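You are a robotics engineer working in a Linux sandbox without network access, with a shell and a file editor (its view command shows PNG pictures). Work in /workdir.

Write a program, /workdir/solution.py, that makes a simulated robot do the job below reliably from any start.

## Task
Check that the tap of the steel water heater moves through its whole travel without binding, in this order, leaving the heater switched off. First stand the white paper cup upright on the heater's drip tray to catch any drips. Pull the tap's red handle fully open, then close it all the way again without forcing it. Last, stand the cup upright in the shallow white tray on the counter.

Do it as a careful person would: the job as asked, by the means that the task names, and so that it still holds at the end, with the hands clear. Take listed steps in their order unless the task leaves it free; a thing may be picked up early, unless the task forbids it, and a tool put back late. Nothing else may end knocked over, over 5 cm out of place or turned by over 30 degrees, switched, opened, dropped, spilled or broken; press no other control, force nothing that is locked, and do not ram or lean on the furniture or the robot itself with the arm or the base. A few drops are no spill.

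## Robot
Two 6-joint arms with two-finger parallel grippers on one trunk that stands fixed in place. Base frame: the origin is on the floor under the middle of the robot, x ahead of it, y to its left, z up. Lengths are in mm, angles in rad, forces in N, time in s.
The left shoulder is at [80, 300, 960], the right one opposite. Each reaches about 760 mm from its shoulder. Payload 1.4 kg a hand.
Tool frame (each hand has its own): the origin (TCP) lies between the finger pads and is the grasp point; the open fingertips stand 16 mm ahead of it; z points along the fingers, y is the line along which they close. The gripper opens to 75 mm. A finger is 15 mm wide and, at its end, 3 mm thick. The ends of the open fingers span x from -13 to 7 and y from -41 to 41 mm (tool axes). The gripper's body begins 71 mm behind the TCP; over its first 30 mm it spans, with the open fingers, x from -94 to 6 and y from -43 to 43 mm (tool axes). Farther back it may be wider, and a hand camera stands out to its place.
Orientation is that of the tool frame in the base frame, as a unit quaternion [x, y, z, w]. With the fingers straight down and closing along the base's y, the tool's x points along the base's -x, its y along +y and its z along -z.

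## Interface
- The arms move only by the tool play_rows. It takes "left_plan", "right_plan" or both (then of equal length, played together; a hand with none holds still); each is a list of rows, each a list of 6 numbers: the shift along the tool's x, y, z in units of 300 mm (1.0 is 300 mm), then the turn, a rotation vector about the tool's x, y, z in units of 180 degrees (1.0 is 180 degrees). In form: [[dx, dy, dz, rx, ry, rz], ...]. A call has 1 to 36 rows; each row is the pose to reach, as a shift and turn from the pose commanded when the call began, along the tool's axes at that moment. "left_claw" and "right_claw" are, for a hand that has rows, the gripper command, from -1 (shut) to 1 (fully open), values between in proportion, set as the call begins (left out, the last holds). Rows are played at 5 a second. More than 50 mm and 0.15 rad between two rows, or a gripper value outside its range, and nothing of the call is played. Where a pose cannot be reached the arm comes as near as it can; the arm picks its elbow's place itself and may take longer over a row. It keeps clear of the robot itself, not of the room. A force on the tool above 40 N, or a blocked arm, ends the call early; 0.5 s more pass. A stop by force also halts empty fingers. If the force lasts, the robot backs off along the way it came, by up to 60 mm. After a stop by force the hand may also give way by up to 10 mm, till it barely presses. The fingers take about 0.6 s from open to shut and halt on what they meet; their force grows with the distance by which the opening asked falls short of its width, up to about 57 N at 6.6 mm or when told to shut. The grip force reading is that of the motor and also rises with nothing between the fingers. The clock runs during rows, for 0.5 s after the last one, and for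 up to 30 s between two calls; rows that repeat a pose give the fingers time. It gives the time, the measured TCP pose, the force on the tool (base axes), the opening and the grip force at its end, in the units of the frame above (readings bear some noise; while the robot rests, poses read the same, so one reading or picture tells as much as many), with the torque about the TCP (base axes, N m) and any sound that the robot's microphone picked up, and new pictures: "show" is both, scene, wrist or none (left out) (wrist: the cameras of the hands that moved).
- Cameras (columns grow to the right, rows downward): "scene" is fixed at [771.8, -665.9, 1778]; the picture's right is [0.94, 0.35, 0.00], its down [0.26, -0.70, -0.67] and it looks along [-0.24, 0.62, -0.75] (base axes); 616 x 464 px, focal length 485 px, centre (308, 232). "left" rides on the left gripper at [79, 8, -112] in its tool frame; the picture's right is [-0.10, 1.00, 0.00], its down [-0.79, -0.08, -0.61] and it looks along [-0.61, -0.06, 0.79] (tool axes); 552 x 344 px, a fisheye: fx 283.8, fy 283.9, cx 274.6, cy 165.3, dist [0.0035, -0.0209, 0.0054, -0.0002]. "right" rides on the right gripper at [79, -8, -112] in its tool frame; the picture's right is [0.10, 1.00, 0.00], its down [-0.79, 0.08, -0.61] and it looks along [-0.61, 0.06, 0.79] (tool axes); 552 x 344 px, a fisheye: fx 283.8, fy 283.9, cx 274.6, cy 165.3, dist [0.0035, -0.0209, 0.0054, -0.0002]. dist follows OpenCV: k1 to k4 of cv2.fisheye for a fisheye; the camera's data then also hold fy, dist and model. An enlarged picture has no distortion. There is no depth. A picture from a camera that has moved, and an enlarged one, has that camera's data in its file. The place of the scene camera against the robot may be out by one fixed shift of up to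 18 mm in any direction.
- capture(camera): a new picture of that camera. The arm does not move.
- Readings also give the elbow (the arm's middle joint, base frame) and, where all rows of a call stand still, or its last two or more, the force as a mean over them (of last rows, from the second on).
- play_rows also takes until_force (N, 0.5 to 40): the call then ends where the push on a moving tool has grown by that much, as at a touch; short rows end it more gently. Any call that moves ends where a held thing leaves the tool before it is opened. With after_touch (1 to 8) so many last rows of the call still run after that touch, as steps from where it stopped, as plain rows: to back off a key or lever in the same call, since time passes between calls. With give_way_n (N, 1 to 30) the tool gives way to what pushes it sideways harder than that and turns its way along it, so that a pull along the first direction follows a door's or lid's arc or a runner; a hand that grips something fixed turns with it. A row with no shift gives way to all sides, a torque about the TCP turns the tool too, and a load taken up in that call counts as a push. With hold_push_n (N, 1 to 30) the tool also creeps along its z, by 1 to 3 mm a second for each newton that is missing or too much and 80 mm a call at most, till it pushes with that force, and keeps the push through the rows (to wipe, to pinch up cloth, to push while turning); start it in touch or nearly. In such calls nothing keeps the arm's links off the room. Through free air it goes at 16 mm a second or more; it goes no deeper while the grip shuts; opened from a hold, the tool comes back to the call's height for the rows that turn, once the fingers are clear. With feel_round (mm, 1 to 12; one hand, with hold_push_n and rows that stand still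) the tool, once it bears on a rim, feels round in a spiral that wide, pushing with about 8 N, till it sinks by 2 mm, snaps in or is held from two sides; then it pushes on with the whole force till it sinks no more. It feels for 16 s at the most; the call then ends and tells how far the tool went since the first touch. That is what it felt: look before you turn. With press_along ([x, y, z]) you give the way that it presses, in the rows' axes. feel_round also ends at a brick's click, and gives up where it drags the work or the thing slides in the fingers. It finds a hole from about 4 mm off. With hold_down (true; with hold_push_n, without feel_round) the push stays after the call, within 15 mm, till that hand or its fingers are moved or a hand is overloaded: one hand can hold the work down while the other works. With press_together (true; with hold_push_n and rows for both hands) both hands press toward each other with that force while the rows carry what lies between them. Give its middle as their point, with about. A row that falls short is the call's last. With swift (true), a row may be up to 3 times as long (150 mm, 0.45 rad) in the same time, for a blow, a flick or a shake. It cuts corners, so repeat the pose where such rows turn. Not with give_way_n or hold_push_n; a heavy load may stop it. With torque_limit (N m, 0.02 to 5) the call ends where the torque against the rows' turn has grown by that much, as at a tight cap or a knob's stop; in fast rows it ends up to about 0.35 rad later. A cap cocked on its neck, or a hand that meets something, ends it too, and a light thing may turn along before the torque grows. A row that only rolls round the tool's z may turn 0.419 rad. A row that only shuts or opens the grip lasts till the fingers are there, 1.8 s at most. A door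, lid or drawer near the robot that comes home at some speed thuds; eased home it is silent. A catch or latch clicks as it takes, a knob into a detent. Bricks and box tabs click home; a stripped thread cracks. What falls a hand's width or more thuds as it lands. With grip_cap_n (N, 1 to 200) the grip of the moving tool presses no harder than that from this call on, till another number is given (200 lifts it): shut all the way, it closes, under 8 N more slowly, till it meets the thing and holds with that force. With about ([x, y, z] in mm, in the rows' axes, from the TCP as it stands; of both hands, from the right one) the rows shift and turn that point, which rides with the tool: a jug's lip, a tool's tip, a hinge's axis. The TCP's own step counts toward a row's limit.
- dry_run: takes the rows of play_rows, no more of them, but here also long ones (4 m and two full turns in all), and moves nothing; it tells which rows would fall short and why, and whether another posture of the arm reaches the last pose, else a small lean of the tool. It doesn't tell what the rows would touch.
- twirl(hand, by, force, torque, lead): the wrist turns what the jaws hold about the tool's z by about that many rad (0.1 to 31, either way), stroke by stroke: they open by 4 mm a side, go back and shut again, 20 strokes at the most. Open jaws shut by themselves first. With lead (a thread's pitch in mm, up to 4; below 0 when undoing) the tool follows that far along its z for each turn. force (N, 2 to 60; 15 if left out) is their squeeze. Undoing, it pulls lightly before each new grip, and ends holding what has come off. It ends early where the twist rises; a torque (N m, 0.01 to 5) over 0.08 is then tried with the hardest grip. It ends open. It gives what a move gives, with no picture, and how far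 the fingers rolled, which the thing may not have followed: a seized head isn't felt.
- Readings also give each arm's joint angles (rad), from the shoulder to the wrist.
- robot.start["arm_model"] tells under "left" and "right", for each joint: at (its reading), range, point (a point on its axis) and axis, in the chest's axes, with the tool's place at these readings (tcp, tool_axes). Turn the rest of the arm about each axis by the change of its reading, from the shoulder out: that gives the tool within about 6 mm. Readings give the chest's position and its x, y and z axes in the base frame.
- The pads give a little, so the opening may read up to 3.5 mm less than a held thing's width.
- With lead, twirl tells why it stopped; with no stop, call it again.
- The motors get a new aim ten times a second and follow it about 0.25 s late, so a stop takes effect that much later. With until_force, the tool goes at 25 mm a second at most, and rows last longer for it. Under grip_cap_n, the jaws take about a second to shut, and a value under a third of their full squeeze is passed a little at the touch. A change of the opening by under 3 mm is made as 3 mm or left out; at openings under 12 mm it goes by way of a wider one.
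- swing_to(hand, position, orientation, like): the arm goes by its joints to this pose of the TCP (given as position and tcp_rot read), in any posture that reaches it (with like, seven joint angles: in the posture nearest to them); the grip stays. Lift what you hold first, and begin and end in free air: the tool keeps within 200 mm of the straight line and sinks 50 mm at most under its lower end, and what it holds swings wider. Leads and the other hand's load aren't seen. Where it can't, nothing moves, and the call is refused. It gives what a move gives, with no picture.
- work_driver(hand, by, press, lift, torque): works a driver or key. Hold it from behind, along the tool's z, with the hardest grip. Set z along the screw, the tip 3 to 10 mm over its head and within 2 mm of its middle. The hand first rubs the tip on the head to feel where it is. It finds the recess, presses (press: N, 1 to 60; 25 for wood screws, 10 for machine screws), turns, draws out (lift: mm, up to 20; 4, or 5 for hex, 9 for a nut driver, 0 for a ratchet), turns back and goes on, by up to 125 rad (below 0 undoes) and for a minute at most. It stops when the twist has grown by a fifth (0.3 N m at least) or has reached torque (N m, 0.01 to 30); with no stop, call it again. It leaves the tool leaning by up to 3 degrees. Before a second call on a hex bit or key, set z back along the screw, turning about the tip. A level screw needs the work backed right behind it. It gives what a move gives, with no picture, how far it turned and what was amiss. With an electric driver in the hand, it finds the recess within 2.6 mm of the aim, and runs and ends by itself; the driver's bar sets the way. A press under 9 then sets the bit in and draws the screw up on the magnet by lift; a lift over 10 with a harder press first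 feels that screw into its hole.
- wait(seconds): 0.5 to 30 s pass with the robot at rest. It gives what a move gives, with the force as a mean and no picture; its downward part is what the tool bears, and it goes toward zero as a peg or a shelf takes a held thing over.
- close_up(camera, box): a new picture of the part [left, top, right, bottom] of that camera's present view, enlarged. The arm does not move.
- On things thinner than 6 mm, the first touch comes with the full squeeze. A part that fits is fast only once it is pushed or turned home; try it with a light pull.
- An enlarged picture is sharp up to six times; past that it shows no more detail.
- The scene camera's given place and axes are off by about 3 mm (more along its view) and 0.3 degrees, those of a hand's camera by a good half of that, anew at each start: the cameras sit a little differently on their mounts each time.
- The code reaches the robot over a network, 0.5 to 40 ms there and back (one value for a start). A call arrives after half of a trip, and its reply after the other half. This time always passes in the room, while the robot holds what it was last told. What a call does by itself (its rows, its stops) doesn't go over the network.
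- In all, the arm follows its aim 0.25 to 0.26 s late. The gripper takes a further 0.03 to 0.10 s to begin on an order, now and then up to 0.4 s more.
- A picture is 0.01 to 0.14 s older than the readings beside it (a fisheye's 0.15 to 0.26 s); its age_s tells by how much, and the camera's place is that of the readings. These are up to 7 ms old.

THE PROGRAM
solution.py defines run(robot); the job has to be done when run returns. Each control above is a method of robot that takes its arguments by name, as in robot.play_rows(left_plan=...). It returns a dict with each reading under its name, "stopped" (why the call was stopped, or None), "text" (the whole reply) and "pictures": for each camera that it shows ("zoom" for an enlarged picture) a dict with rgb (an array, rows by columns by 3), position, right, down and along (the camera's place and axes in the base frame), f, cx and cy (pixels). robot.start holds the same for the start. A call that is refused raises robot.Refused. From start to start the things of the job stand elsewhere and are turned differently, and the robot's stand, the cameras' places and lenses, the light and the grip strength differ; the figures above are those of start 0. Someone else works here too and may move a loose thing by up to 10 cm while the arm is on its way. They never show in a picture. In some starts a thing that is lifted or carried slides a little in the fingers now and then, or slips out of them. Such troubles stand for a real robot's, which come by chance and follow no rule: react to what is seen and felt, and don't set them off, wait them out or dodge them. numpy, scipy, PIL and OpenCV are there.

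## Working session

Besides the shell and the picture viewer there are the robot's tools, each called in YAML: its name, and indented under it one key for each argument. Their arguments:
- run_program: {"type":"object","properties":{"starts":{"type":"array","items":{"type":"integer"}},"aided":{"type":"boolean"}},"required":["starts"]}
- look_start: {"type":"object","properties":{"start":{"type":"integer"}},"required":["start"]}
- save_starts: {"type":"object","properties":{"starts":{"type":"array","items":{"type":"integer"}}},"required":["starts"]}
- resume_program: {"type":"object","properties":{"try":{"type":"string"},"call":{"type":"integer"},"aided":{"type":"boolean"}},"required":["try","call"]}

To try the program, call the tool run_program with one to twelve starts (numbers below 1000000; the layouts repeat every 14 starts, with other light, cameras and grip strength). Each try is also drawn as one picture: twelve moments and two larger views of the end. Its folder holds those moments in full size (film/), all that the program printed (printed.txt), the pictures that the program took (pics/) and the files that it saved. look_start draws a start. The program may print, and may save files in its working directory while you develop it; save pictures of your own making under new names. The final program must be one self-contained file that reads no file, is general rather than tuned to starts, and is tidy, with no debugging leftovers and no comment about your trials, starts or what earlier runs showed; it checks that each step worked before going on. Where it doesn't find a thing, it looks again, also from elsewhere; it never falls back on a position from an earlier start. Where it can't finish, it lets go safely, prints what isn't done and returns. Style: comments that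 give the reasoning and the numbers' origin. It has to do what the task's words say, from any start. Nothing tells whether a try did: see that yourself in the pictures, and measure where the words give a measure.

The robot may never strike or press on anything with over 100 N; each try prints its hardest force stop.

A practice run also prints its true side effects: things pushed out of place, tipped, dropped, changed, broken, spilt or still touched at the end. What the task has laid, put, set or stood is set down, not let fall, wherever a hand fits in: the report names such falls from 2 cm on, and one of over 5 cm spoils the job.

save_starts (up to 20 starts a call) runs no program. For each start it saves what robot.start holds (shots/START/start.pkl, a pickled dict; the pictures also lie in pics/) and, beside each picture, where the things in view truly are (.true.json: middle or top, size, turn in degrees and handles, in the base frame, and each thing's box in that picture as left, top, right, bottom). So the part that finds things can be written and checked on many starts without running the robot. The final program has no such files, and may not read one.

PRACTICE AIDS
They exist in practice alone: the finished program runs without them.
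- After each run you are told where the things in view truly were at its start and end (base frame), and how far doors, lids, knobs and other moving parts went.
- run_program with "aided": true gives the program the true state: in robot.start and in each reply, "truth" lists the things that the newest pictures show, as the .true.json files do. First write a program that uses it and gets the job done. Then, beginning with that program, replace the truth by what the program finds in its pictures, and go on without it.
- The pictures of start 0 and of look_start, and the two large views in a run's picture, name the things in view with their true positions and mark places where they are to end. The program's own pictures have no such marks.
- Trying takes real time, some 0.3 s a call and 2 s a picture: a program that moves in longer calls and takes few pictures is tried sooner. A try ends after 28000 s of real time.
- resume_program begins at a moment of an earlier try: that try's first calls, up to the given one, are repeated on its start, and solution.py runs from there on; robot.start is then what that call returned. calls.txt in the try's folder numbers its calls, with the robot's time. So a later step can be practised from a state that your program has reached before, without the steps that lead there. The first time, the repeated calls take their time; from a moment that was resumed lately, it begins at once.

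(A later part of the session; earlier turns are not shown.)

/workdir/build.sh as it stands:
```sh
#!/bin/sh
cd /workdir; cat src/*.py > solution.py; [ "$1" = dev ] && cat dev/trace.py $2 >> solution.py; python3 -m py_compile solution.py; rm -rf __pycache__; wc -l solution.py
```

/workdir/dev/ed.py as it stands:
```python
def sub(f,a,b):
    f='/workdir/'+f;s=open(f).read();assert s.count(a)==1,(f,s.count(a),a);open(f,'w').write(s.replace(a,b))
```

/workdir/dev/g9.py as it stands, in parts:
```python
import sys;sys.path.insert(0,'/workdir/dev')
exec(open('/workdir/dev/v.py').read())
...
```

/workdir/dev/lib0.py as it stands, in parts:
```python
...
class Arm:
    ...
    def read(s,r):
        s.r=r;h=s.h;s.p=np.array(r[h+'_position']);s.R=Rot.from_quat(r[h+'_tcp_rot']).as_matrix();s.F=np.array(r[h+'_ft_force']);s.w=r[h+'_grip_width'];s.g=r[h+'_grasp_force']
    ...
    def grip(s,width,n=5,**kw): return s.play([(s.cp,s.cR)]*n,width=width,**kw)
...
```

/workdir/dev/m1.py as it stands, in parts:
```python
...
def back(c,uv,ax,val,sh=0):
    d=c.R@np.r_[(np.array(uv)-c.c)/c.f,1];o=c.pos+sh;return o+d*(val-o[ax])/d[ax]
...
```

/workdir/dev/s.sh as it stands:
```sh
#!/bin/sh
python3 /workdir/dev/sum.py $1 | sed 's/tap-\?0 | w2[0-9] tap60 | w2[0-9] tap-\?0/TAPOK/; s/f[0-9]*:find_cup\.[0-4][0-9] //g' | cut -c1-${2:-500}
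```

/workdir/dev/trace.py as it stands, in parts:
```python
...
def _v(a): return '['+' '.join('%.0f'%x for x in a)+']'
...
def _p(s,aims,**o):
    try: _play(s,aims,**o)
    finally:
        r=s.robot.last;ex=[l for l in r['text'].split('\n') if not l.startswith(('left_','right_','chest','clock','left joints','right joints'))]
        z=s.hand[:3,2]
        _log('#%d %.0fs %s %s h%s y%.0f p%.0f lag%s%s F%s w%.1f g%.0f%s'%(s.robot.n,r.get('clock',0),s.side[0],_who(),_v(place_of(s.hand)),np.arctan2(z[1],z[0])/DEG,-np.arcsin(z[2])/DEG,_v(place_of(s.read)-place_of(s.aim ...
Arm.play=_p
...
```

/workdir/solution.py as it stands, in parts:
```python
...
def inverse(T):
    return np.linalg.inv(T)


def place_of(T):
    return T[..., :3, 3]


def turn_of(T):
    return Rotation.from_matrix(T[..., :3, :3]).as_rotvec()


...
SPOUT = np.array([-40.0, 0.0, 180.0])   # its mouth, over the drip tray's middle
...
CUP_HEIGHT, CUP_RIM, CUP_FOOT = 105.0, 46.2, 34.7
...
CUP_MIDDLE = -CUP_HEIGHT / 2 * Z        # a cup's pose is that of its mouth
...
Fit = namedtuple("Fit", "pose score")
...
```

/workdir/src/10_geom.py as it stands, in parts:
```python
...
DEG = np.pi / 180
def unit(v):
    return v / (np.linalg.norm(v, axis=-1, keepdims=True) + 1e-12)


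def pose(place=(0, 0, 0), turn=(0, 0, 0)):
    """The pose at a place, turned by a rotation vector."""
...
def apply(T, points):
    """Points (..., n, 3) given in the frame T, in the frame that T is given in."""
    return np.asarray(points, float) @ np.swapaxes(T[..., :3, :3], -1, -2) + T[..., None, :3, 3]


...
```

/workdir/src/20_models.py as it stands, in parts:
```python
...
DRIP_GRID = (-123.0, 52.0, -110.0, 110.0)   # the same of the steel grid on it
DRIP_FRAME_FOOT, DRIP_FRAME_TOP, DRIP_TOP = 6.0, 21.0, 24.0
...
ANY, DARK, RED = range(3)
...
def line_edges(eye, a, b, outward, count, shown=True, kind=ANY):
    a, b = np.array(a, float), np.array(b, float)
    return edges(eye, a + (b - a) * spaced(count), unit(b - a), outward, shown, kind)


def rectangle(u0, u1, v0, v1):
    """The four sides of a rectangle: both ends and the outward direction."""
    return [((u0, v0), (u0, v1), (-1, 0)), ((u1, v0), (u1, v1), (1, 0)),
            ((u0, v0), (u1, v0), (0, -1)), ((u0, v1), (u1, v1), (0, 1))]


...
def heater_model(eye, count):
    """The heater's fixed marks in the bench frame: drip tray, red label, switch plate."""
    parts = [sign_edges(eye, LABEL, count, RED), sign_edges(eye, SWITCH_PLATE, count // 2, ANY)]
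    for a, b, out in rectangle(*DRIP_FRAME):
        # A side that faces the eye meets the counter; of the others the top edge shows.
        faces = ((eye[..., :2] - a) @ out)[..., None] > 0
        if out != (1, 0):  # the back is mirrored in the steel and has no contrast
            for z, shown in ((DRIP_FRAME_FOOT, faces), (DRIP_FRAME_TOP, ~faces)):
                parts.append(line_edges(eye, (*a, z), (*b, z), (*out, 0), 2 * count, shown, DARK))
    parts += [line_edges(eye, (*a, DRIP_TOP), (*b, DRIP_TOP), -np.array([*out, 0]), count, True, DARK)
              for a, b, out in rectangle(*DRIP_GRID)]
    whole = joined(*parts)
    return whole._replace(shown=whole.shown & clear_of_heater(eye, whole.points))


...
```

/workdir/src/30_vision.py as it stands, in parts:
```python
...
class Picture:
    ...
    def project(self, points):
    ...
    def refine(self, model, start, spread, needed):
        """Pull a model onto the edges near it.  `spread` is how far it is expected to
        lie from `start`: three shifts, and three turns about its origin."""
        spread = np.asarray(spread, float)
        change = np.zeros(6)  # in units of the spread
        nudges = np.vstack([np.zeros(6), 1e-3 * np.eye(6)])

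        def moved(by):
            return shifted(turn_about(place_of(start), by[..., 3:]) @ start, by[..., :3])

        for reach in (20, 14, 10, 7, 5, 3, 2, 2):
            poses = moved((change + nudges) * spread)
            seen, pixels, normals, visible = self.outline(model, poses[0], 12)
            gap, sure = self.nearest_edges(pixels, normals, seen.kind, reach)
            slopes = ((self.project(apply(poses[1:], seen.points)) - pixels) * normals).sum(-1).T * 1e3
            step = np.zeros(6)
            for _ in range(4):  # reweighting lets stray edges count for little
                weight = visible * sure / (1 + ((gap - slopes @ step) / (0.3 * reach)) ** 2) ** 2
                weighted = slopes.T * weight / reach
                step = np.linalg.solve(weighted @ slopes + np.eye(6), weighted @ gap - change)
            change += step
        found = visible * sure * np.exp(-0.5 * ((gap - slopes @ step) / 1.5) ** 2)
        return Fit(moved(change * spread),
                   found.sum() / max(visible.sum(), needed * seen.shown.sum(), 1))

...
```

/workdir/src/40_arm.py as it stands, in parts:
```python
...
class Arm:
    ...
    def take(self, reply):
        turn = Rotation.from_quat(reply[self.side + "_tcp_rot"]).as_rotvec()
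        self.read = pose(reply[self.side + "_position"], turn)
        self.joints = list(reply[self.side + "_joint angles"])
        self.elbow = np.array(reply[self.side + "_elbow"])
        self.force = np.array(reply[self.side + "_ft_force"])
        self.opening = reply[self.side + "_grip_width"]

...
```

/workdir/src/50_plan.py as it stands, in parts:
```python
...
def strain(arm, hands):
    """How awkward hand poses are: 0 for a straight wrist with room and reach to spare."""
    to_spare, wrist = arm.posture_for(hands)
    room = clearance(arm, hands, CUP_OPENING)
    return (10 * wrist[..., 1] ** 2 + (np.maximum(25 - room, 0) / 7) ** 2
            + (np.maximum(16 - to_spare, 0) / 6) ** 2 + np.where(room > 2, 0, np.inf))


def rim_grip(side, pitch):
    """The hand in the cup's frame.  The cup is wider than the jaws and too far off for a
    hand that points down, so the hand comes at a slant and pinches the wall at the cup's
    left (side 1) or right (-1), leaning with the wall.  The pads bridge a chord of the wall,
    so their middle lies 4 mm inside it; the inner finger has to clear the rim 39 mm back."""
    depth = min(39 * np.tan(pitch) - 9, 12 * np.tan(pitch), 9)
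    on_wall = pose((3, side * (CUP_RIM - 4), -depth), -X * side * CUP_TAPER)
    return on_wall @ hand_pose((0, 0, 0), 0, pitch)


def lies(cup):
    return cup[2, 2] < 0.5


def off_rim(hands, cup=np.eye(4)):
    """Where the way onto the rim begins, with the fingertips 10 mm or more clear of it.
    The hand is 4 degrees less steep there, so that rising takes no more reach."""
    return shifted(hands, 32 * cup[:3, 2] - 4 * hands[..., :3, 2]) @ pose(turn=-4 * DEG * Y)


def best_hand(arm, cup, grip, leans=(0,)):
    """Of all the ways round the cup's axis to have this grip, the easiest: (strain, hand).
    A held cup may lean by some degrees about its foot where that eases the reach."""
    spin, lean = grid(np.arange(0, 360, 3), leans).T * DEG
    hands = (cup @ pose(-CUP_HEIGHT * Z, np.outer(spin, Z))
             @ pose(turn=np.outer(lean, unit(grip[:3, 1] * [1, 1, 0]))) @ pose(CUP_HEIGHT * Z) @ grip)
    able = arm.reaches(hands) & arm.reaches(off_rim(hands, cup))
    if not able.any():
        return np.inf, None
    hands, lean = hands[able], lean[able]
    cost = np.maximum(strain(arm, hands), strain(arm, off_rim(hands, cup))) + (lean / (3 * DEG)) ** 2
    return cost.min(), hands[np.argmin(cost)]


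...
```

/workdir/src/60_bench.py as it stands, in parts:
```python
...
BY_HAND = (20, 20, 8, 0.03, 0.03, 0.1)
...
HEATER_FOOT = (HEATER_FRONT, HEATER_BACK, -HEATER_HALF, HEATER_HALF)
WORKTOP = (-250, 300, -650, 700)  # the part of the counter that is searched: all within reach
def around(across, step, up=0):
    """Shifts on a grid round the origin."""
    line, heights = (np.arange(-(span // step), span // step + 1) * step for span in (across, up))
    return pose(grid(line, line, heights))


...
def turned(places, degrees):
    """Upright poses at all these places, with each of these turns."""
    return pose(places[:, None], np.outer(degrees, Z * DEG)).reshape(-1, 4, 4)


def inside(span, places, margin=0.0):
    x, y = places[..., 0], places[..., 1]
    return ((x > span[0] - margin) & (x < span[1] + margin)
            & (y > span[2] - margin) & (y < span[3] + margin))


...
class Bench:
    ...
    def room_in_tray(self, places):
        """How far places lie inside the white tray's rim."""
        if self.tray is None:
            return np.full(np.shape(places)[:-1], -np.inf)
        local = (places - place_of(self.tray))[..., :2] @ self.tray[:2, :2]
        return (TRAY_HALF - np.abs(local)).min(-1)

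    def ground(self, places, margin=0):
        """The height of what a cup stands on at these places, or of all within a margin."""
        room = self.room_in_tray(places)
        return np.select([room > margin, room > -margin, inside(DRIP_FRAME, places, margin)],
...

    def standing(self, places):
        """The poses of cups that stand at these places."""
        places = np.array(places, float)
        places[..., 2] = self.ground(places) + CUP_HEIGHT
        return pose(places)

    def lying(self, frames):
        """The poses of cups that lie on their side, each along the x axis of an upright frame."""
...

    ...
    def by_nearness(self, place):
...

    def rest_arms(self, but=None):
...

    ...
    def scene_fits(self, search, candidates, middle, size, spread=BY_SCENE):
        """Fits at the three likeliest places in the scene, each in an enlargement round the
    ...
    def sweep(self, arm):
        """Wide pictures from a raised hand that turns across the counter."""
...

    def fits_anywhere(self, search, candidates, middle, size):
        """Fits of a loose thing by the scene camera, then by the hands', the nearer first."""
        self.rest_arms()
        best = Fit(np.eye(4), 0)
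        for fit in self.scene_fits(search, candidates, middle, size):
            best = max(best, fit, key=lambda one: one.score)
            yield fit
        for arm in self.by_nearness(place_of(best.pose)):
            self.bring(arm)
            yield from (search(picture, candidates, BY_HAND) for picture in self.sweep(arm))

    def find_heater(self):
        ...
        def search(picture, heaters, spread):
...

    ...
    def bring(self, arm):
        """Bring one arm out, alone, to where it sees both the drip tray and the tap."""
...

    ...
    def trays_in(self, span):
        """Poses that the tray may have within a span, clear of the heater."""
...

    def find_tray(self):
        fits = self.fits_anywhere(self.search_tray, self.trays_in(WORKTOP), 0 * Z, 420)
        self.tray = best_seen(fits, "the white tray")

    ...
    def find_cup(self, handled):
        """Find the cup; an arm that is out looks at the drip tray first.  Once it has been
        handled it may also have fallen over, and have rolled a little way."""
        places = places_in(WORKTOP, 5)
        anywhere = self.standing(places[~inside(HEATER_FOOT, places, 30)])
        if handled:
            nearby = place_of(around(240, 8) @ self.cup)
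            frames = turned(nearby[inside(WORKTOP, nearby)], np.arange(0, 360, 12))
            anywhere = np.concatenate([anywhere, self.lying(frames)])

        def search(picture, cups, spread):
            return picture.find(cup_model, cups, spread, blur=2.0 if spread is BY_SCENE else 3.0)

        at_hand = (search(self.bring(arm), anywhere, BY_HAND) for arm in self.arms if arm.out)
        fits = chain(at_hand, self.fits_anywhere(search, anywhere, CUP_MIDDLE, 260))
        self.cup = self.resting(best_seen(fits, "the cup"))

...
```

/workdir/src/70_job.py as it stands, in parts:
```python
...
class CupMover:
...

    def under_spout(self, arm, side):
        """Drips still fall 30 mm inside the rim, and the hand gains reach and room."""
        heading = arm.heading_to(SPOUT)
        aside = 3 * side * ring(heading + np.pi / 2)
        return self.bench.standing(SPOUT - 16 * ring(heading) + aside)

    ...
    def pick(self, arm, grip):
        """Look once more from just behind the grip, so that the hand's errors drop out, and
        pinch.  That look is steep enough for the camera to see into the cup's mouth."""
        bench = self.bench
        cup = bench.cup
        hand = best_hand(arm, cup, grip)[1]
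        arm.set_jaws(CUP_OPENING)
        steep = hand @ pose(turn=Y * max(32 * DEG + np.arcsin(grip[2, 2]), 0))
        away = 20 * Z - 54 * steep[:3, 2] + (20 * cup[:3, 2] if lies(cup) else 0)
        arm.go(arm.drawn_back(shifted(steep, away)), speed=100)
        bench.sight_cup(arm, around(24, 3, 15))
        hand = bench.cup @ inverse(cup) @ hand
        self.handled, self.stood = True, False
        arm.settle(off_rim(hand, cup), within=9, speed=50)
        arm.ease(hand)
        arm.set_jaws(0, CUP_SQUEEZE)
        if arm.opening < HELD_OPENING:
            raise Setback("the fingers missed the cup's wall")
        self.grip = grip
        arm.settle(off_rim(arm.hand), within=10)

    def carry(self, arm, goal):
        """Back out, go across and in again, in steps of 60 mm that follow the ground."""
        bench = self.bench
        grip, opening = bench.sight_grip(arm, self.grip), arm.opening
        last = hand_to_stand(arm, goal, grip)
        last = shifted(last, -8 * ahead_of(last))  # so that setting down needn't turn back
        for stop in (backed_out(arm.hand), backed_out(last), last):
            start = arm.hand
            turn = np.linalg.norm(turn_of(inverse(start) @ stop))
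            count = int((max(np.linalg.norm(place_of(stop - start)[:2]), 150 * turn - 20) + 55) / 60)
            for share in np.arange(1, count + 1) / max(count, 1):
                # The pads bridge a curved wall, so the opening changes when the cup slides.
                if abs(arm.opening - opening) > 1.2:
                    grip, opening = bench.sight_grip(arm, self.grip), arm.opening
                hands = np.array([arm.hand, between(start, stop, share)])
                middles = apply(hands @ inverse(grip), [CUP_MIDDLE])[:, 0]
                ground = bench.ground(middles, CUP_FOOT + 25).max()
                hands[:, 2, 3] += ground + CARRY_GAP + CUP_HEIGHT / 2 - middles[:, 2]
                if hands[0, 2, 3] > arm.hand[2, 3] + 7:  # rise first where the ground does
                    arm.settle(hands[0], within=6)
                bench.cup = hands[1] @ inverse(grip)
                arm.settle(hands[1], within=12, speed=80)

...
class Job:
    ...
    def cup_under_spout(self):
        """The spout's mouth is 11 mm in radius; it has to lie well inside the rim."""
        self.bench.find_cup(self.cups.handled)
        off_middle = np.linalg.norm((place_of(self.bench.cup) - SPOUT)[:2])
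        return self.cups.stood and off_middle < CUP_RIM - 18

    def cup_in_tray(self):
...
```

run_program:
  starts: [42,43,44,45,33]
  aided: true

```text
start 42: the program ran to its end; ended at 305 s after 185 calls; force stops 0; side effects: none; picture: runs/015_start42/film.png
truly, at the start (base frame, mm): paper cup middle [511.0, 311.0, 913.0], turned 160.0 degrees; hot water drip tray top [660.0, 20.0, 884.0], turned -90.0 degrees; hot water tap middle [700.0, 20.0, 1182.0], turned to 0.0 degrees (shut 0.0, open 60.0); tasting tray top [603.0, -277.0, 864.0], turned 30.0 degrees; tasting tray middle [603.0, -277.0, 875.0], turned 30.0 degrees
truly, at the end (base frame, mm): paper cup middle [615.0, -276.0, 917.0], turned 13.0 degrees; hot water drip tray top [660.0, 20.0, 884.0], turned -90.0 degrees; hot water tap middle [700.0, 20.0, 1182.0], turned to -0.0 degrees (shut 0.0, open 60.0); tasting tray top [604.0, -277.0, 864.0], turned 30.0 degrees; tasting tray middle [604.0, -277.0, 875.0], turned 30.0 degrees
truly, parts that move: hot water tap turns from 0 (shut) to 60 (open) degrees: 0 at the start, 0 to 60 on the way, -0 at the end; instant water heater power switch turns from 0 (shut) to 90 (open) degrees: 0 at the start, 0 to 0 on the way, 0 at the end; soy sauce pump plunger slides from 0 (shut) to 13 (open) mm: -0 at the start, -0 to -0 on the way, -0 at the end
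FAULT ('drop', <function <lambda> at 0x7fc9fa18f380>)
Setback: injected drop
Done: the tap moved through its whole travel and is shut again.

start 43: the program ran to its end; ended at 572 s after 304 calls; force stops 0; side effects: paper cup was let fall 3 cm into its place; picture: runs/015_start43/film.png
truly, at the start (base frame, mm): paper cup middle [550.0, 425.0, 913.0], turned -106.0 degrees; hot water drip tray top [660.0, 70.0, 884.0], turned -90.0 degrees; hot water tap middle [700.0, 70.0, 1182.0], turned to 0.0 degrees (shut 0.0, open 60.0); tasting tray top [688.0, -267.0, 864.0], turned 145.0 degrees; tasting tray middle [688.0, -267.0, 875.0], turned 145.0 degrees; sauce dish middle [590.0, 750.0, 874.0], turned 180.0 degrees; soy sauce pump plunger middle [696.0, 590.0, 1064.0], slid to -0.0 (shut 0.0, open 13.0); sauce cupboard door middle [479.0, -201.0, 471.0], turned to 0.0 degrees (shut 0.0, open 105.0); sauce dish middle [710.0, 750.0, 874.0], turned 180.0 degrees
truly, at the end (base frame, mm): paper cup middle [642.0, -69.0, 939.0], turned -161.0 degrees; hot water drip tray top [660.0, 70.0, 884.0], turned -90.0 degrees; hot water tap middle [700.0, 70.0, 1182.0], turned to -0.0 degrees (shut 0.0, open 60.0); tasting tray top [688.0, -267.0, 864.0], turned 145.0 degrees; tasting tray middle [688.0, -267.0, 875.0], turned 145.0 degrees; sauce dish middle [590.0, 750.0, 874.0], turned 180.0 degrees; noodle boiler power switch middle [487.0, -685.0, 920.0], turned to 0.0 degrees (shut 0.0, open 90.0); soy sauce pump plunger middle [696.0, 590.0, 1064.0], slid to -0.0 (shut 0.0, open 13.0); sauce cupboard door middle [479.0, -201.0, 471.0], turned to 0.0 degrees (shut 0.0, open 105.0); sauce dish middle [710.0, 750.0, 874.0], turned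 180.0 degrees
truly, parts that move: hot water tap turns from 0 (shut) to 60 (open) degrees: 0 at the start, 0 to 60 on the way, -0 at the end; soy sauce pump plunger slides from 0 (shut) to 13 (open) mm: -0 at the start, -0 to -0 on the way, -0 at the end; sauce cupboard door turns from 0 (shut) to 105 (open) degrees: 0 at the start, 0 to 0 on the way, 0 at the end; instant water heater power switch turns from 0 (shut) to 90 (open) degrees: 0 at the start, 0 to 0 on the way, 0 at the end; dial turns from 0 (shut) to 355 (open) degrees: 0 at the start, 0 to 0 on the way, 0 at the end; noodle boiler power switch turns from 0 (shut) to 90 (open) degrees: 0 at the start, 0 to 0 on the way, 0 at the end
FAULT ('drop', <function <lambda> at 0x7f2a6c18b420>)
Setback: injected drop
Setback: the cup is not to be seen
Setback: the cup is not to be seen
Setback: the cup is not to be seen
Setback: the cup is not to be seen
Setback: the cup is not to be seen
Not done: stand the cup in the white tray

start 44: the program ran to its end; ended at 307 s after 194 calls; force stops 0; side effects: none; picture: runs/015_start44/film.png
truly, at the start (base frame, mm): paper cup middle [591.0, 303.0, 913.0], turned -141.0 degrees; hot water drip tray top [660.0, 120.0, 884.0], turned -90.0 degrees; hot water tap middle [700.0, 120.0, 1182.0], turned to 0.0 degrees (shut 0.0, open 60.0); tasting tray top [618.0, -290.0, 864.0], turned 171.0 degrees; tasting tray middle [618.0, -290.0, 875.0], turned 171.0 degrees; noodle boiler power switch middle [487.0, -635.0, 920.0], turned to 0.0 degrees (shut 0.0, open 90.0); tasting bowl middle [629.0, 294.0, 515.0], turned -88.0 degrees; sauce cupboard door middle [479.0, -151.0, 471.0], turned to 0.0 degrees (shut 0.0, open 105.0)
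truly, at the end (base frame, mm): paper cup middle [640.0, -290.0, 917.0], turned 64.0 degrees; hot water drip tray top [660.0, 120.0, 884.0], turned -90.0 degrees; hot water tap middle [700.0, 120.0, 1182.0], turned to -0.0 degrees (shut 0.0, open 60.0); tasting tray top [618.0, -290.0, 864.0], turned 171.0 degrees; tasting tray middle [618.0, -290.0, 875.0], turned 171.0 degrees; noodle boiler power switch middle [487.0, -635.0, 920.0], turned to 0.0 degrees (shut 0.0, open 90.0); tasting bowl middle [629.0, 294.0, 515.0], turned -88.0 degrees; sauce cupboard door middle [479.0, -151.0, 471.0], turned to 0.0 degrees (shut 0.0, open 105.0)
truly, parts that move: hot water tap turns from 0 (shut) to 60 (open) degrees: 0 at the start, 0 to 60 on the way, -0 at the end; noodle boiler power switch turns from 0 (shut) to 90 (open) degrees: 0 at the start, 0 to 0 on the way, 0 at the end; sauce cupboard door turns from 0 (shut) to 105 (open) degrees: 0 at the start, 0 to 0 on the way, 0 at the end; instant water heater power switch turns from 0 (shut) to 90 (open) degrees: 0 at the start, 0 to 0 on the way, 0 at the end; soy sauce pump plunger slides from 0 (shut) to 13 (open) mm: -0 at the start, -0 to -0 on the way, -0 at the end; dial turns from 0 (shut) to 355 (open) degrees: 0 at the start, 0 to 0 on the way, 0 at the end; noodle boiler left basket lift slides from 0 (shut) to 165 (open) mm: 0 at the start, 0 to 0 on the way, 0 at the end
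FAULT ('drop', <function <lambda> at 0x7f06018674c0>)
Setback: injected drop
Done: the tap moved through its whole travel and is shut again.

start 45: the program ran to its end; ended at 323 s after 196 calls; force stops 0; side effects: none; picture: runs/015_start45/film.png
truly, at the start (base frame, mm): paper cup middle [694.0, 245.0, 913.0], turned -99.0 degrees; hot water drip tray top [660.0, 70.0, 884.0], turned -90.0 degrees; hot water tap middle [700.0, 70.0, 1182.0], turned to 0.0 degrees (shut 0.0, open 60.0); tasting tray top [615.0, -333.0, 864.0], turned 20.0 degrees; tasting tray middle [615.0, -333.0, 875.0], turned 20.0 degrees; sauce cupboard door middle [479.0, -201.0, 471.0], turned to 0.0 degrees (shut 0.0, open 105.0); tasting bowl middle [629.0, 244.0, 515.0], turned -88.0 degrees
truly, at the end (base frame, mm): paper cup middle [635.0, -334.0, 917.0], turned -92.0 degrees; hot water drip tray top [660.0, 70.0, 884.0], turned -90.0 degrees; hot water tap middle [700.0, 70.0, 1182.0], turned to -0.0 degrees (shut 0.0, open 60.0); tasting tray top [616.0, -334.0, 864.0], turned 19.0 degrees; tasting tray middle [616.0, -334.0, 875.0], turned 19.0 degrees; sauce cupboard door middle [479.0, -201.0, 471.0], turned to 0.0 degrees (shut 0.0, open 105.0); tasting bowl middle [629.0, 244.0, 515.0], turned -88.0 degrees
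truly, parts that move: hot water tap turns from 0 (shut) to 60 (open) degrees: 0 at the start, 0 to 60 on the way, -0 at the end; sauce cupboard door turns from 0 (shut) to 105 (open) degrees: 0 at the start, 0 to 0 on the way, 0 at the end; instant water heater power switch turns from 0 (shut) to 90 (open) degrees: 0 at the start, 0 to 0 on the way, 0 at the end; soy sauce pump plunger slides from 0 (shut) to 13 (open) mm: -0 at the start, -0 to -0 on the way, -0 at the end; dial turns from 0 (shut) to 355 (open) degrees: 0 at the start, 0 to 0 on the way, 0 at the end; noodle boiler power switch turns from 0 (shut) to 90 (open) degrees: 0 at the start, 0 to 0 on the way, 0 at the end
FAULT ('drop', <function <lambda> at 0x7f7cff45f560>)
Setback: injected drop
Done: the tap moved through its whole travel and is shut again.

start 33: the program ran to its end; ended at 311 s after 188 calls; force stops 0; side effects: none; picture: runs/015_start33/film.png
truly, at the start (base frame, mm): paper cup middle [499.0, 247.0, 913.0], turned -3.0 degrees; hot water drip tray top [660.0, 70.0, 884.0], turned -90.0 degrees; hot water tap middle [700.0, 70.0, 1182.0], turned to 0.0 degrees (shut 0.0, open 60.0); tasting tray top [636.0, -301.0, 864.0], turned 86.0 degrees; tasting tray middle [636.0, -301.0, 875.0], turned 86.0 degrees; sauce cupboard door middle [479.0, -201.0, 471.0], turned to 0.0 degrees (shut 0.0, open 105.0)
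truly, at the end (base frame, mm): paper cup middle [649.0, -307.0, 917.0], turned 24.0 degrees; hot water drip tray top [660.0, 70.0, 884.0], turned -90.0 degrees; hot water tap middle [700.0, 70.0, 1182.0], turned to -0.0 degrees (shut 0.0, open 60.0); tasting tray top [636.0, -301.0, 864.0], turned 86.0 degrees; tasting tray middle [636.0, -301.0, 875.0], turned 86.0 degrees; sauce cupboard door middle [479.0, -201.0, 471.0], turned to 0.0 degrees (shut 0.0, open 105.0)
truly, parts that move: hot water tap turns from 0 (shut) to 60 (open) degrees: 0 at the start, 0 to 60 on the way, -0 at the end; sauce cupboard door turns from 0 (shut) to 105 (open) degrees: 0 at the start, 0 to 0 on the way, 0 at the end; instant water heater power switch turns from 0 (shut) to 90 (open) degrees: 0 at the start, 0 to 0 on the way, 0 at the end; soy sauce pump plunger slides from 0 (shut) to 13 (open) mm: -0 at the start, -0 to -0 on the way, -0 at the end; dial turns from 0 (shut) to 355 (open) degrees: 0 at the start, 0 to 0 on the way, 0 at the end; noodle boiler left basket lift slides from 0 (shut) to 165 (open) mm: 0 at the start, 0 to 0 on the way, 0 at the end
FAULT ('drop', <function <lambda> at 0x7fdefa38b600>)
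Setback: injected drop
Done: the tap moved through its whole travel and is shut again.
```

```bash
cd /workdir && dev/s.sh 015 600; for s in 42 44 45 33 43; do echo == $s; grep -A14 "injected drop" runs/015_start$s/log.txt | cut -c1-190 | grep -E "FIT|CUP|SETB" | head -8; done
```

```text
33: 306s | L p30 w7.5 mv6 z24..55 t4 w7.5 put(-44,9) d0 t0 TAPOK | R p21 w7.9 mv7 **carry<move injected drop** | R p48 w7.7 mv1 z23..48 t82 w7.7 put(-51,-377) d0 t0
42: 301s | L p30 w6.8 mv0 **carry<move injected drop** f10:find_cup.55 | L p13 w6.8 mv6 z-7..44 t85 w6.8 put(-43,-2) d1 t0 TAPOK | R p25 w7.2 mv8 TRAY[604 -277 864] 30.0@lower<set_down z18..51 t8 w7.2 put(-89,-297) d4 t0
43: 569s | L p30 w8.4 mv0 z19..44 t3 w8.1 put(-40,10) d1 t0 TAPOK | R p22 w7.5 mv3 **carry<move injected drop** f36:find_cup.55 f41:sight_cup.45 **sight_cup<move the cup is not to be seen** f50:find_cup.52 f55:sight_cup.45 **sight_cup<move the cup is not to be seen** f63:find_cup.57 f64:find_cup.52 f69:sight_cup.48 **sight_cup<move the cup is not to be seen** f78:find_cup.52 f81:find_cup.51 f87:sight_cup.45 **sight_cup<move the cup is not to be seen** f96:find_cup.51 f101:sight_cup.43 **sight_cup<move the cup is not to be seen** f109:find_cup.57 f110:find_cup.52
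44: 302s | L p30 w6.3 mv2 **carry<move injected drop** f10:find_cup.55 | L p39 w7.7 mv7 z1..24 t84 w7.7 put(-51,-1) d1 t0 TAPOK | R p22 w8.0 mv4 z18..53 t6 w8.0 put(-60,-411) d1 t0
45: 319s | L p29 w6.3 mv7 z24..51 t6 w6.1 put(-44,5) d0 t0 TAPOK | R p22 w7.9 mv5 f27:sight_grip.50 **carry<move injected drop** TRAY[615 -333 864] 19.0@set_jaws<pick< | R p35 w4.9 mv9 TRAY[615 -334 864] 19.0@settle<pick<mo TRAY[616 -334 864] 19.0@settle<pick<mo z-11..35 t82 w4.9 put(-66,-407) d3 t0
== 42
  SETBACK carry<move injected drop
  f09 FIT model sight_heater<bring<find_cup 0.82 [-6.5 -1.  -1.7] axis [0.8 0.2] turn [-0.2  0.8  0.1] 0.5s
  f10 FIT cup_model find_cup<cup_under_spout 0.55 [-111.5    9.4   72.9] axis [  2.6 -56.9] turn [ 62.6  65.5 -70.2] 1.6s
  f11 FIT cup_model scene_fits<find_cup<cup_under_spout 0.60 [-196.6  256.2   46.3] axis [-24.9  51.2] turn [-82.2  51.4  91.7] 1.5s
  f12 FIT cup_model scene_fits<find_cup<cup_under_spout 0.71 [-198.2  257.4   46.5] axis [-23.6  51.8] turn [-81.3  52.3  90.6] 0.1s
  f13 FIT model sight_heater<bring<move 0.83 [-0.4 -1.3 -0.8] axis [0.2 0.1] turn [-0.1  0.2 -0.1] 0.5s
== 44
  SETBACK carry<move injected drop
  f09 FIT model sight_heater<bring<find_cup 0.85 [-0.5 -0.4 -2.3] axis [0.1 0.2] turn [-0.2  0.1  0.1] 0.6s
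  f10 FIT cup_model find_cup<cup_under_spout 0.55 [-114.1  222.8   46.3] axis [-0.5 56.9] turn [-64.7  64.2  72.7] 1.8s
  f11 FIT cup_model scene_fits<find_cup<cup_under_spout 0.66 [-96.  265.8  46.1] axis [ 0.8 57. ] turn [-64.1  65.   71.5] 1.6s
  f12 FIT cup_model scene_fits<find_cup<cup_under_spout 0.71 [-98.9 266.4  46.6] axis [ 0.5 57. ] turn [-64.3  64.9  71.7] 0.1s
  f13 FIT model sight_heater<bring<move 0.85 [-0.1 -0.3 -0. ] axis [0.1 0.1] turn [-0.1  0.1 -0. ] 0.6s
== 45
  SETBACK carry<move injected drop
  f28 FIT cup_model scene_fits<find_cup<cup_in_tray 0.52 [ 57.9 -52.6  70.2] axis [29.8 48.5] turn [-42.4  75.8  47.3] 1.8s
  f29 FIT cup_model scene_fits<find_cup<cup_in_tray 0.39 [ 56.8 -53.4  70.2] axis [30.5 48.1] turn [-41.8  76.1  46.7] 0.1s
  f30 FIT cup_model scene_fits<find_cup<cup_in_tray 0.53 [ -44.4 -263.1   46.1] axis [ 11.  -55.9] turn [ 56.9  69.2 -63.5] 1.7s
  f31 FIT cup_model scene_fits<find_cup<cup_in_tray 0.48 [ -42.2 -261.8   46.2] axis [  8.6 -56.3] turn [ 58.7  68.3 -65.4] 0.1s
  f32 FIT cup_model scene_fits<find_cup<cup_in_tray 0.50 [-95.3   1.7  70.1] axis [ 5.  56.7] turn [-61.2  66.8  68.2] 1.5s
  f33 FIT cup_model scene_fits<find_cup<cup_in_tray 0.38 [-110.6    1.8   70.1] axis [ 3.9 56.8] turn [-61.9  66.3  69.1] 0.1s
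  f34 FIT model sight_heater<bring<find_cup 0.86 [ 1.6 -1.4 -2.8] axis [-0.5  0.4] turn [-0.4 -0.4  0.1] 0.6s
== 33
  SETBACK carry<move injected drop
  f28 FIT cup_model scene_fits<find_cup<cup_in_tray 0.71 [ -73.4 -353.2   50.1] axis [ -0. -57.] turn [ 64.7  64.6 -72.2] 1.8s
  f29 FIT cup_model scene_fits<find_cup<cup_in_tray 0.71 [ -73.7 -353.3   49.7] axis [ -1.9 -56.9] turn [ 66.1  63.9 -73.6] 0.1s
  f30 FIT tray_model scene_fits<find_tray<cup_in_tray 0.73 [ -63.5 -373.3    0.1] axis [-0. -0.] turn [-0.  -0.  86.6] 2.1s
  f31 FIT tray_model scene_fits<find_tray<cup_in_tray 0.84 [ -63.5 -372.7   -0.2] axis [ 0.  -0.1] turn [ 0.1 -0.  86.3] 0.1s
  f32 FIT model sight_heater<bring<move 0.85 [ 1.5 -4.1 -6.3] axis [0.2 0.4] turn [-0.4  0.2  0.4] 0.6s
  f33 FIT cup_model sight_cup<move 0.71 [ -78.4 -355.8   49.8] axis [ -4.  -56.8] turn [ 67.3  62.7 -75.3] 0.4s
== 43
  SETBACK carry<move injected drop
  f28 FIT cup_model scene_fits<find_cup<cup_in_tray 0.58 [-289.7 -277.4   46.2] axis [-56.8  -3.7] turn [ 118.3    3.9 -131.9] 1.9s
  f29 FIT cup_model scene_fits<find_cup<cup_in_tray 0.41 [-289.  -278.8   46.2] axis [-56.6  -6.1] turn [ 117.1    6.2 -130.5] 0.1s
  f30 FIT cup_model scene_fits<find_cup<cup_in_tray 0.58 [ -55.  -116.8  105.3] axis [-0.  0.] turn [-0. -0. -0.] 1.8s
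  f31 FIT cup_model scene_fits<find_cup<cup_in_tray 0.37 [ -53.  -116.   105.3] axis [-0.  0.] turn [-0. -0. -0.] 0.1s
  f32 FIT cup_model scene_fits<find_cup<cup_in_tray 0.49 [-119.8    9.3   70.2] axis [-55.3 -13.8] turn [ 112.8   13.9 -125.8] 1.7s
  f33 FIT cup_model scene_fits<find_cup<cup_in_tray 0.42 [-111.1    3.    70.3] axis [-55.1 -14.5] turn [ 112.5   14.5 -125.4] 0.1s
  f34 FIT model sight_heater<bring<find_cup 0.76 [ 1.9 -8.3 -4.5] axis [-0.7 -0.6] turn [ 0.6 -0.7 -2.5] 0.6s
```

View /workdir/runs/015_start43/film.png

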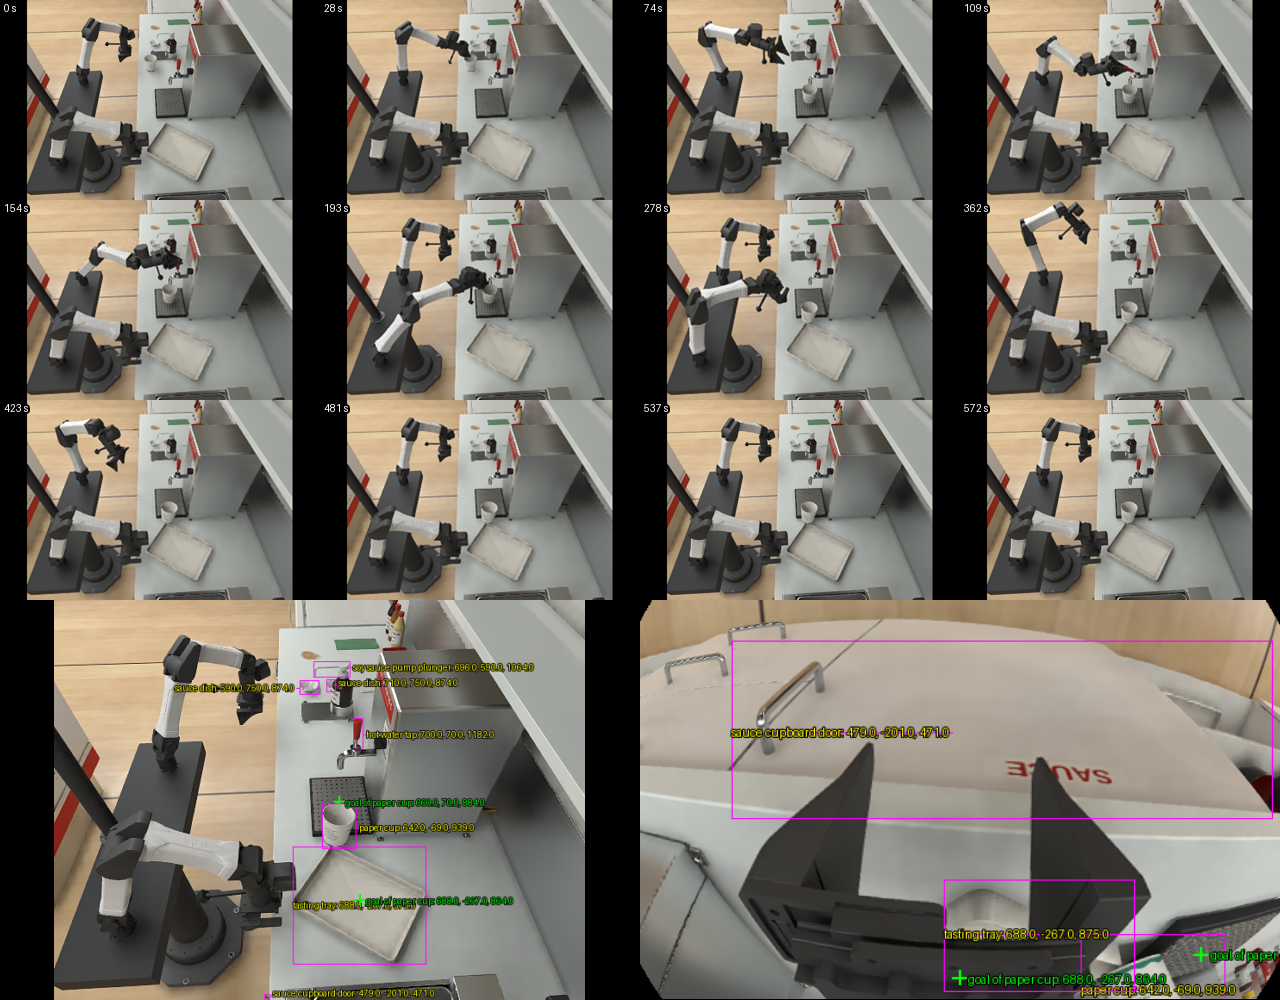

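```bash
cd /workdir && cat dev/ed.py && cat > /tmp/e1.py <<'EOF'
import sys; sys.path.insert(0,'/workdir/dev')
from ed import sub
B='src/60_bench.py';J='src/70_job.py';P='src/50_plan.py'
sub(B,'''        """The poses of cups that stand at these places."""
        places = np.array(places, float)
        places[..., 2] = self.ground(places) + CUP_HEIGHT
''','''        """The poses of cups that stand at these places, which may be 12 mm off."""
        places = np.array(places, float)
        places[..., 2] = self.ground(places, CUP_FOOT - 12) + CUP_HEIGHT
''')
sub(B,'''    def fits_anywhere(self, search, candidates, middle, size):
        """Fits of a loose thing by the scene camera, then by the hands', the nearer first."""
        self.rest_arms()
        best = Fit(np.eye(4), 0)
        for fit in self.scene_fits(search, candidates, middle, size):
            best = max(best, fit, key=lambda one: one.score)
            yield fit
        for arm in self.by_nearness(place_of(best.pose)):
            self.bring(arm)
            yield from (search(picture, candidates, BY_HAND) for picture in self.sweep(arm))
''','''    def fits_anywhere(self, search, groups, middle, size):
        """Fits of a loose thing by the scene camera, then by the hands', the nearer first.
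        The candidates come in groups, the likelier first."""
        self.rest_arms()
        best = Fit(np.eye(4), 0)
        for group in groups:
            for fit in self.scene_fits(search, group, middle, size):
                best = max(best, fit, key=lambda one: one.score)
                yield fit
        for arm in self.by_nearness(place_of(best.pose)):
            self.bring(arm)
            for picture in self.sweep(arm):
                yield from (search(picture, group, BY_HAND) for group in groups)
''')
sub(B,"self.fits_anywhere(self.search_tray, self.trays_in(WORKTOP), 0 * Z, 420)","self.fits_anywhere(self.search_tray, [self.trays_in(WORKTOP)], 0 * Z, 420)")
sub(B,'''        anywhere = self.standing(places[~inside(HEATER_FOOT, places, 30)])
        if handled:
            nearby = place_of(around(240, 8) @ self.cup)
            frames = turned(nearby[inside(WORKTOP, nearby)], np.arange(0, 360, 12))
            anywhere = np.concatenate([anywhere, self.lying(frames)])
''','''        groups = [self.standing(places[~inside(HEATER_FOOT, places, 30)])]
        if handled:
            near = place_of(around(240, 8) @ self.cup)
            groups.append(self.lying(turned(near[inside(WORKTOP, near)], np.arange(0, 360, 12))))
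''')
sub(B,'''        at_hand = (search(self.bring(arm), anywhere, BY_HAND) for arm in self.arms if arm.out)
        fits = chain(at_hand, self.fits_anywhere(search, anywhere, CUP_MIDDLE, 260))
''','''        at_hand = (search(self.bring(arm), groups[0], BY_HAND) for arm in self.arms if arm.out)
        fits = chain(at_hand, self.fits_anywhere(search, groups, CUP_MIDDLE, 260))
''')
sub(J,'''        self.bench.find_cup(self.cups.handled)
        off_middle = np.linalg.norm((place_of(self.bench.cup) - SPOUT)[:2])
        return self.cups.stood and off_middle < CUP_RIM - 18
''','''        return (self.cups.is_stood()
                and np.linalg.norm((place_of(self.bench.cup) - SPOUT)[:2]) < CUP_RIM - 18)
''')
sub(J,'''        bench.find_cup(self.cups.handled)
        bench.find_tray()
        return self.cups.stood and bench.room_in_tray(place_of(bench.cup)) > CUP_FOOT
''','''        stood = self.cups.is_stood()
        bench.find_tray()
        return stood and bench.room_in_tray(place_of(bench.cup)) > CUP_FOOT
''')
sub(J,'''    def under_spout(self, arm, side):
''','''    def is_stood(self):
        """Find the cup, and tell whether it was set down and has stayed upright."""
        self.bench.find_cup(self.handled)
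        return self.stood and not lies(self.bench.cup)

    def under_spout(self, arm, side):
''')
sub(J,'''        pinch.  That look is steep enough for the camera to see into the cup's mouth."""
''','''        pinch.  For that look the hand is steep enough to see into the cup's mouth, and its
        fingertips keep about 25 mm from the rim."""
''')
sub(J,'''            start = arm.hand
            turn = np.linalg.norm(turn_of(inverse(start) @ stop))
            count = int((max(np.linalg.norm(place_of(stop - start)[:2]), 150 * turn - 20) + 55) / 60)
''','''            start = arm.hand
            across = np.linalg.norm(place_of(stop - start)[:2])
            # A turn swings the cup's foot on an arm of 150 mm; the gap takes 20 mm of that.
            swing = 150 * np.linalg.norm(turn_of(inverse(start) @ stop)) - 20
            count = int((max(across, swing) + 55) / 60)
''')
sub(P,'''    so their middle lies 4 mm inside it; the inner finger has to clear the rim 39 mm back."""
''','''    so their middle lies 4 mm inside it.  They sink as deep as the inner finger can while it
    clears the rim 39 mm farther back, but no deeper than 9 mm, which gives a full hold."""
''')
EOF
python3 /tmp/e1.py; ./build.sh; awk 'length>100{print FILENAME": "FNR": "length}' src/*.py; python3 -m pyflakes solution.py 2>&1 | head
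```

```text
def sub(f,a,b):
    f='/workdir/'+f;s=open(f).read();assert s.count(a)==1,(f,s.count(a),a);open(f,'w').write(s.replace(a,b))
1339 solution.py
src/20_models.py: 118: 102
src/30_vision.py: 117: 103
src/50_plan.py: 65: 102
src/50_plan.py: 70: 101
python3.13: No module named pyflakes
```

```bash
cd /workdir && cat > /tmp/e2.py <<'EOF'
import sys; sys.path.insert(0,'/workdir/dev')
from ed import sub
sub('src/20_models.py','''    parts += [line_edges(eye, (*a, DRIP_TOP), (*b, DRIP_TOP), -np.array([*out, 0]), count, True, DARK)
              for a, b, out in rectangle(*DRIP_GRID)]
''','''    for a, b, out in rectangle(*DRIP_GRID):
        inward = -np.array([*out, 0])  # here the dark frame lies outside the edge
        parts.append(line_edges(eye, (*a, DRIP_TOP), (*b, DRIP_TOP), inward, count, True, DARK))
''')
sub('src/30_vision.py','''            slopes = ((self.project(apply(poses[1:], seen.points)) - pixels) * normals).sum(-1).T * 1e3
''','''            nudged = self.project(apply(poses[1:], seen.points)) - pixels
            slopes = 1e3 * (nudged * normals).sum(-1).T
''')
sub('src/50_plan.py','''    hands = (cup @ pose(-CUP_HEIGHT * Z, np.outer(spin, Z))
             @ pose(turn=np.outer(lean, unit(grip[:3, 1] * [1, 1, 0]))) @ pose(CUP_HEIGHT * Z) @ grip)
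''','''    leaning = pose(turn=np.outer(lean, unit(grip[:3, 1] * [1, 1, 0])))
    hands = cup @ pose(-CUP_HEIGHT * Z, np.outer(spin, Z)) @ leaning @ pose(CUP_HEIGHT * Z) @ grip
''')
sub('src/50_plan.py','''    hands, lean = hands[able], lean[able]
    cost = np.maximum(strain(arm, hands), strain(arm, off_rim(hands, cup))) + (lean / (3 * DEG)) ** 2
''','''    hands, cost = hands[able], (lean[able] / (3 * DEG)) ** 2
    cost += np.maximum(strain(arm, hands), strain(arm, off_rim(hands, cup)))
''')
EOF
python3 /tmp/e2.py; ./build.sh dev; awk 'length>100{print FILENAME": "FNR": "length}' src/*.py
python3 - <<'EOF'
import ast,re,glob
s=''.join(open(f).read() for f in sorted(glob.glob('/workdir/src/*.py')))
t=ast.parse(s)
names=set()
for n in ast.walk(t):
    if isinstance(n,(ast.FunctionDef,ast.ClassDef)): names.add(n.name)
    if isinstance(n,ast.Name) and isinstance(n.ctx,ast.Store): names.add(n.id)
    if isinstance(n,ast.Attribute) and isinstance(n.ctx,ast.Store): names.add(n.attr)
loads=set()
for n in ast.walk(t):
    if isinstance(n,ast.Name) and isinstance(n.ctx,ast.Load): loads.add(n.id)
    if isinstance(n,ast.Attribute) and isinstance(n.ctx,ast.Load): loads.add(n.attr)
print('unused',names-loads)
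EOF
```

```text
1398 solution.py
unused {'_', '__init__', 'force'}
```

```bash
cd /workdir && python3 - <<'EOF'
import sys; sys.path.insert(0,'/workdir/dev')
from ed import sub
sub('src/40_arm.py','''        self.force = np.array(reply[self.side + "_ft_force"])
''','')
sub('dev/trace.py',"_v(s.force)","_v(r.get(s.side+'_ft_force',[0,0,0]))")
EOF
./build.sh dev; rm -rf src_v3; cp -r src src_v3
```

```text
1397 solution.py
```

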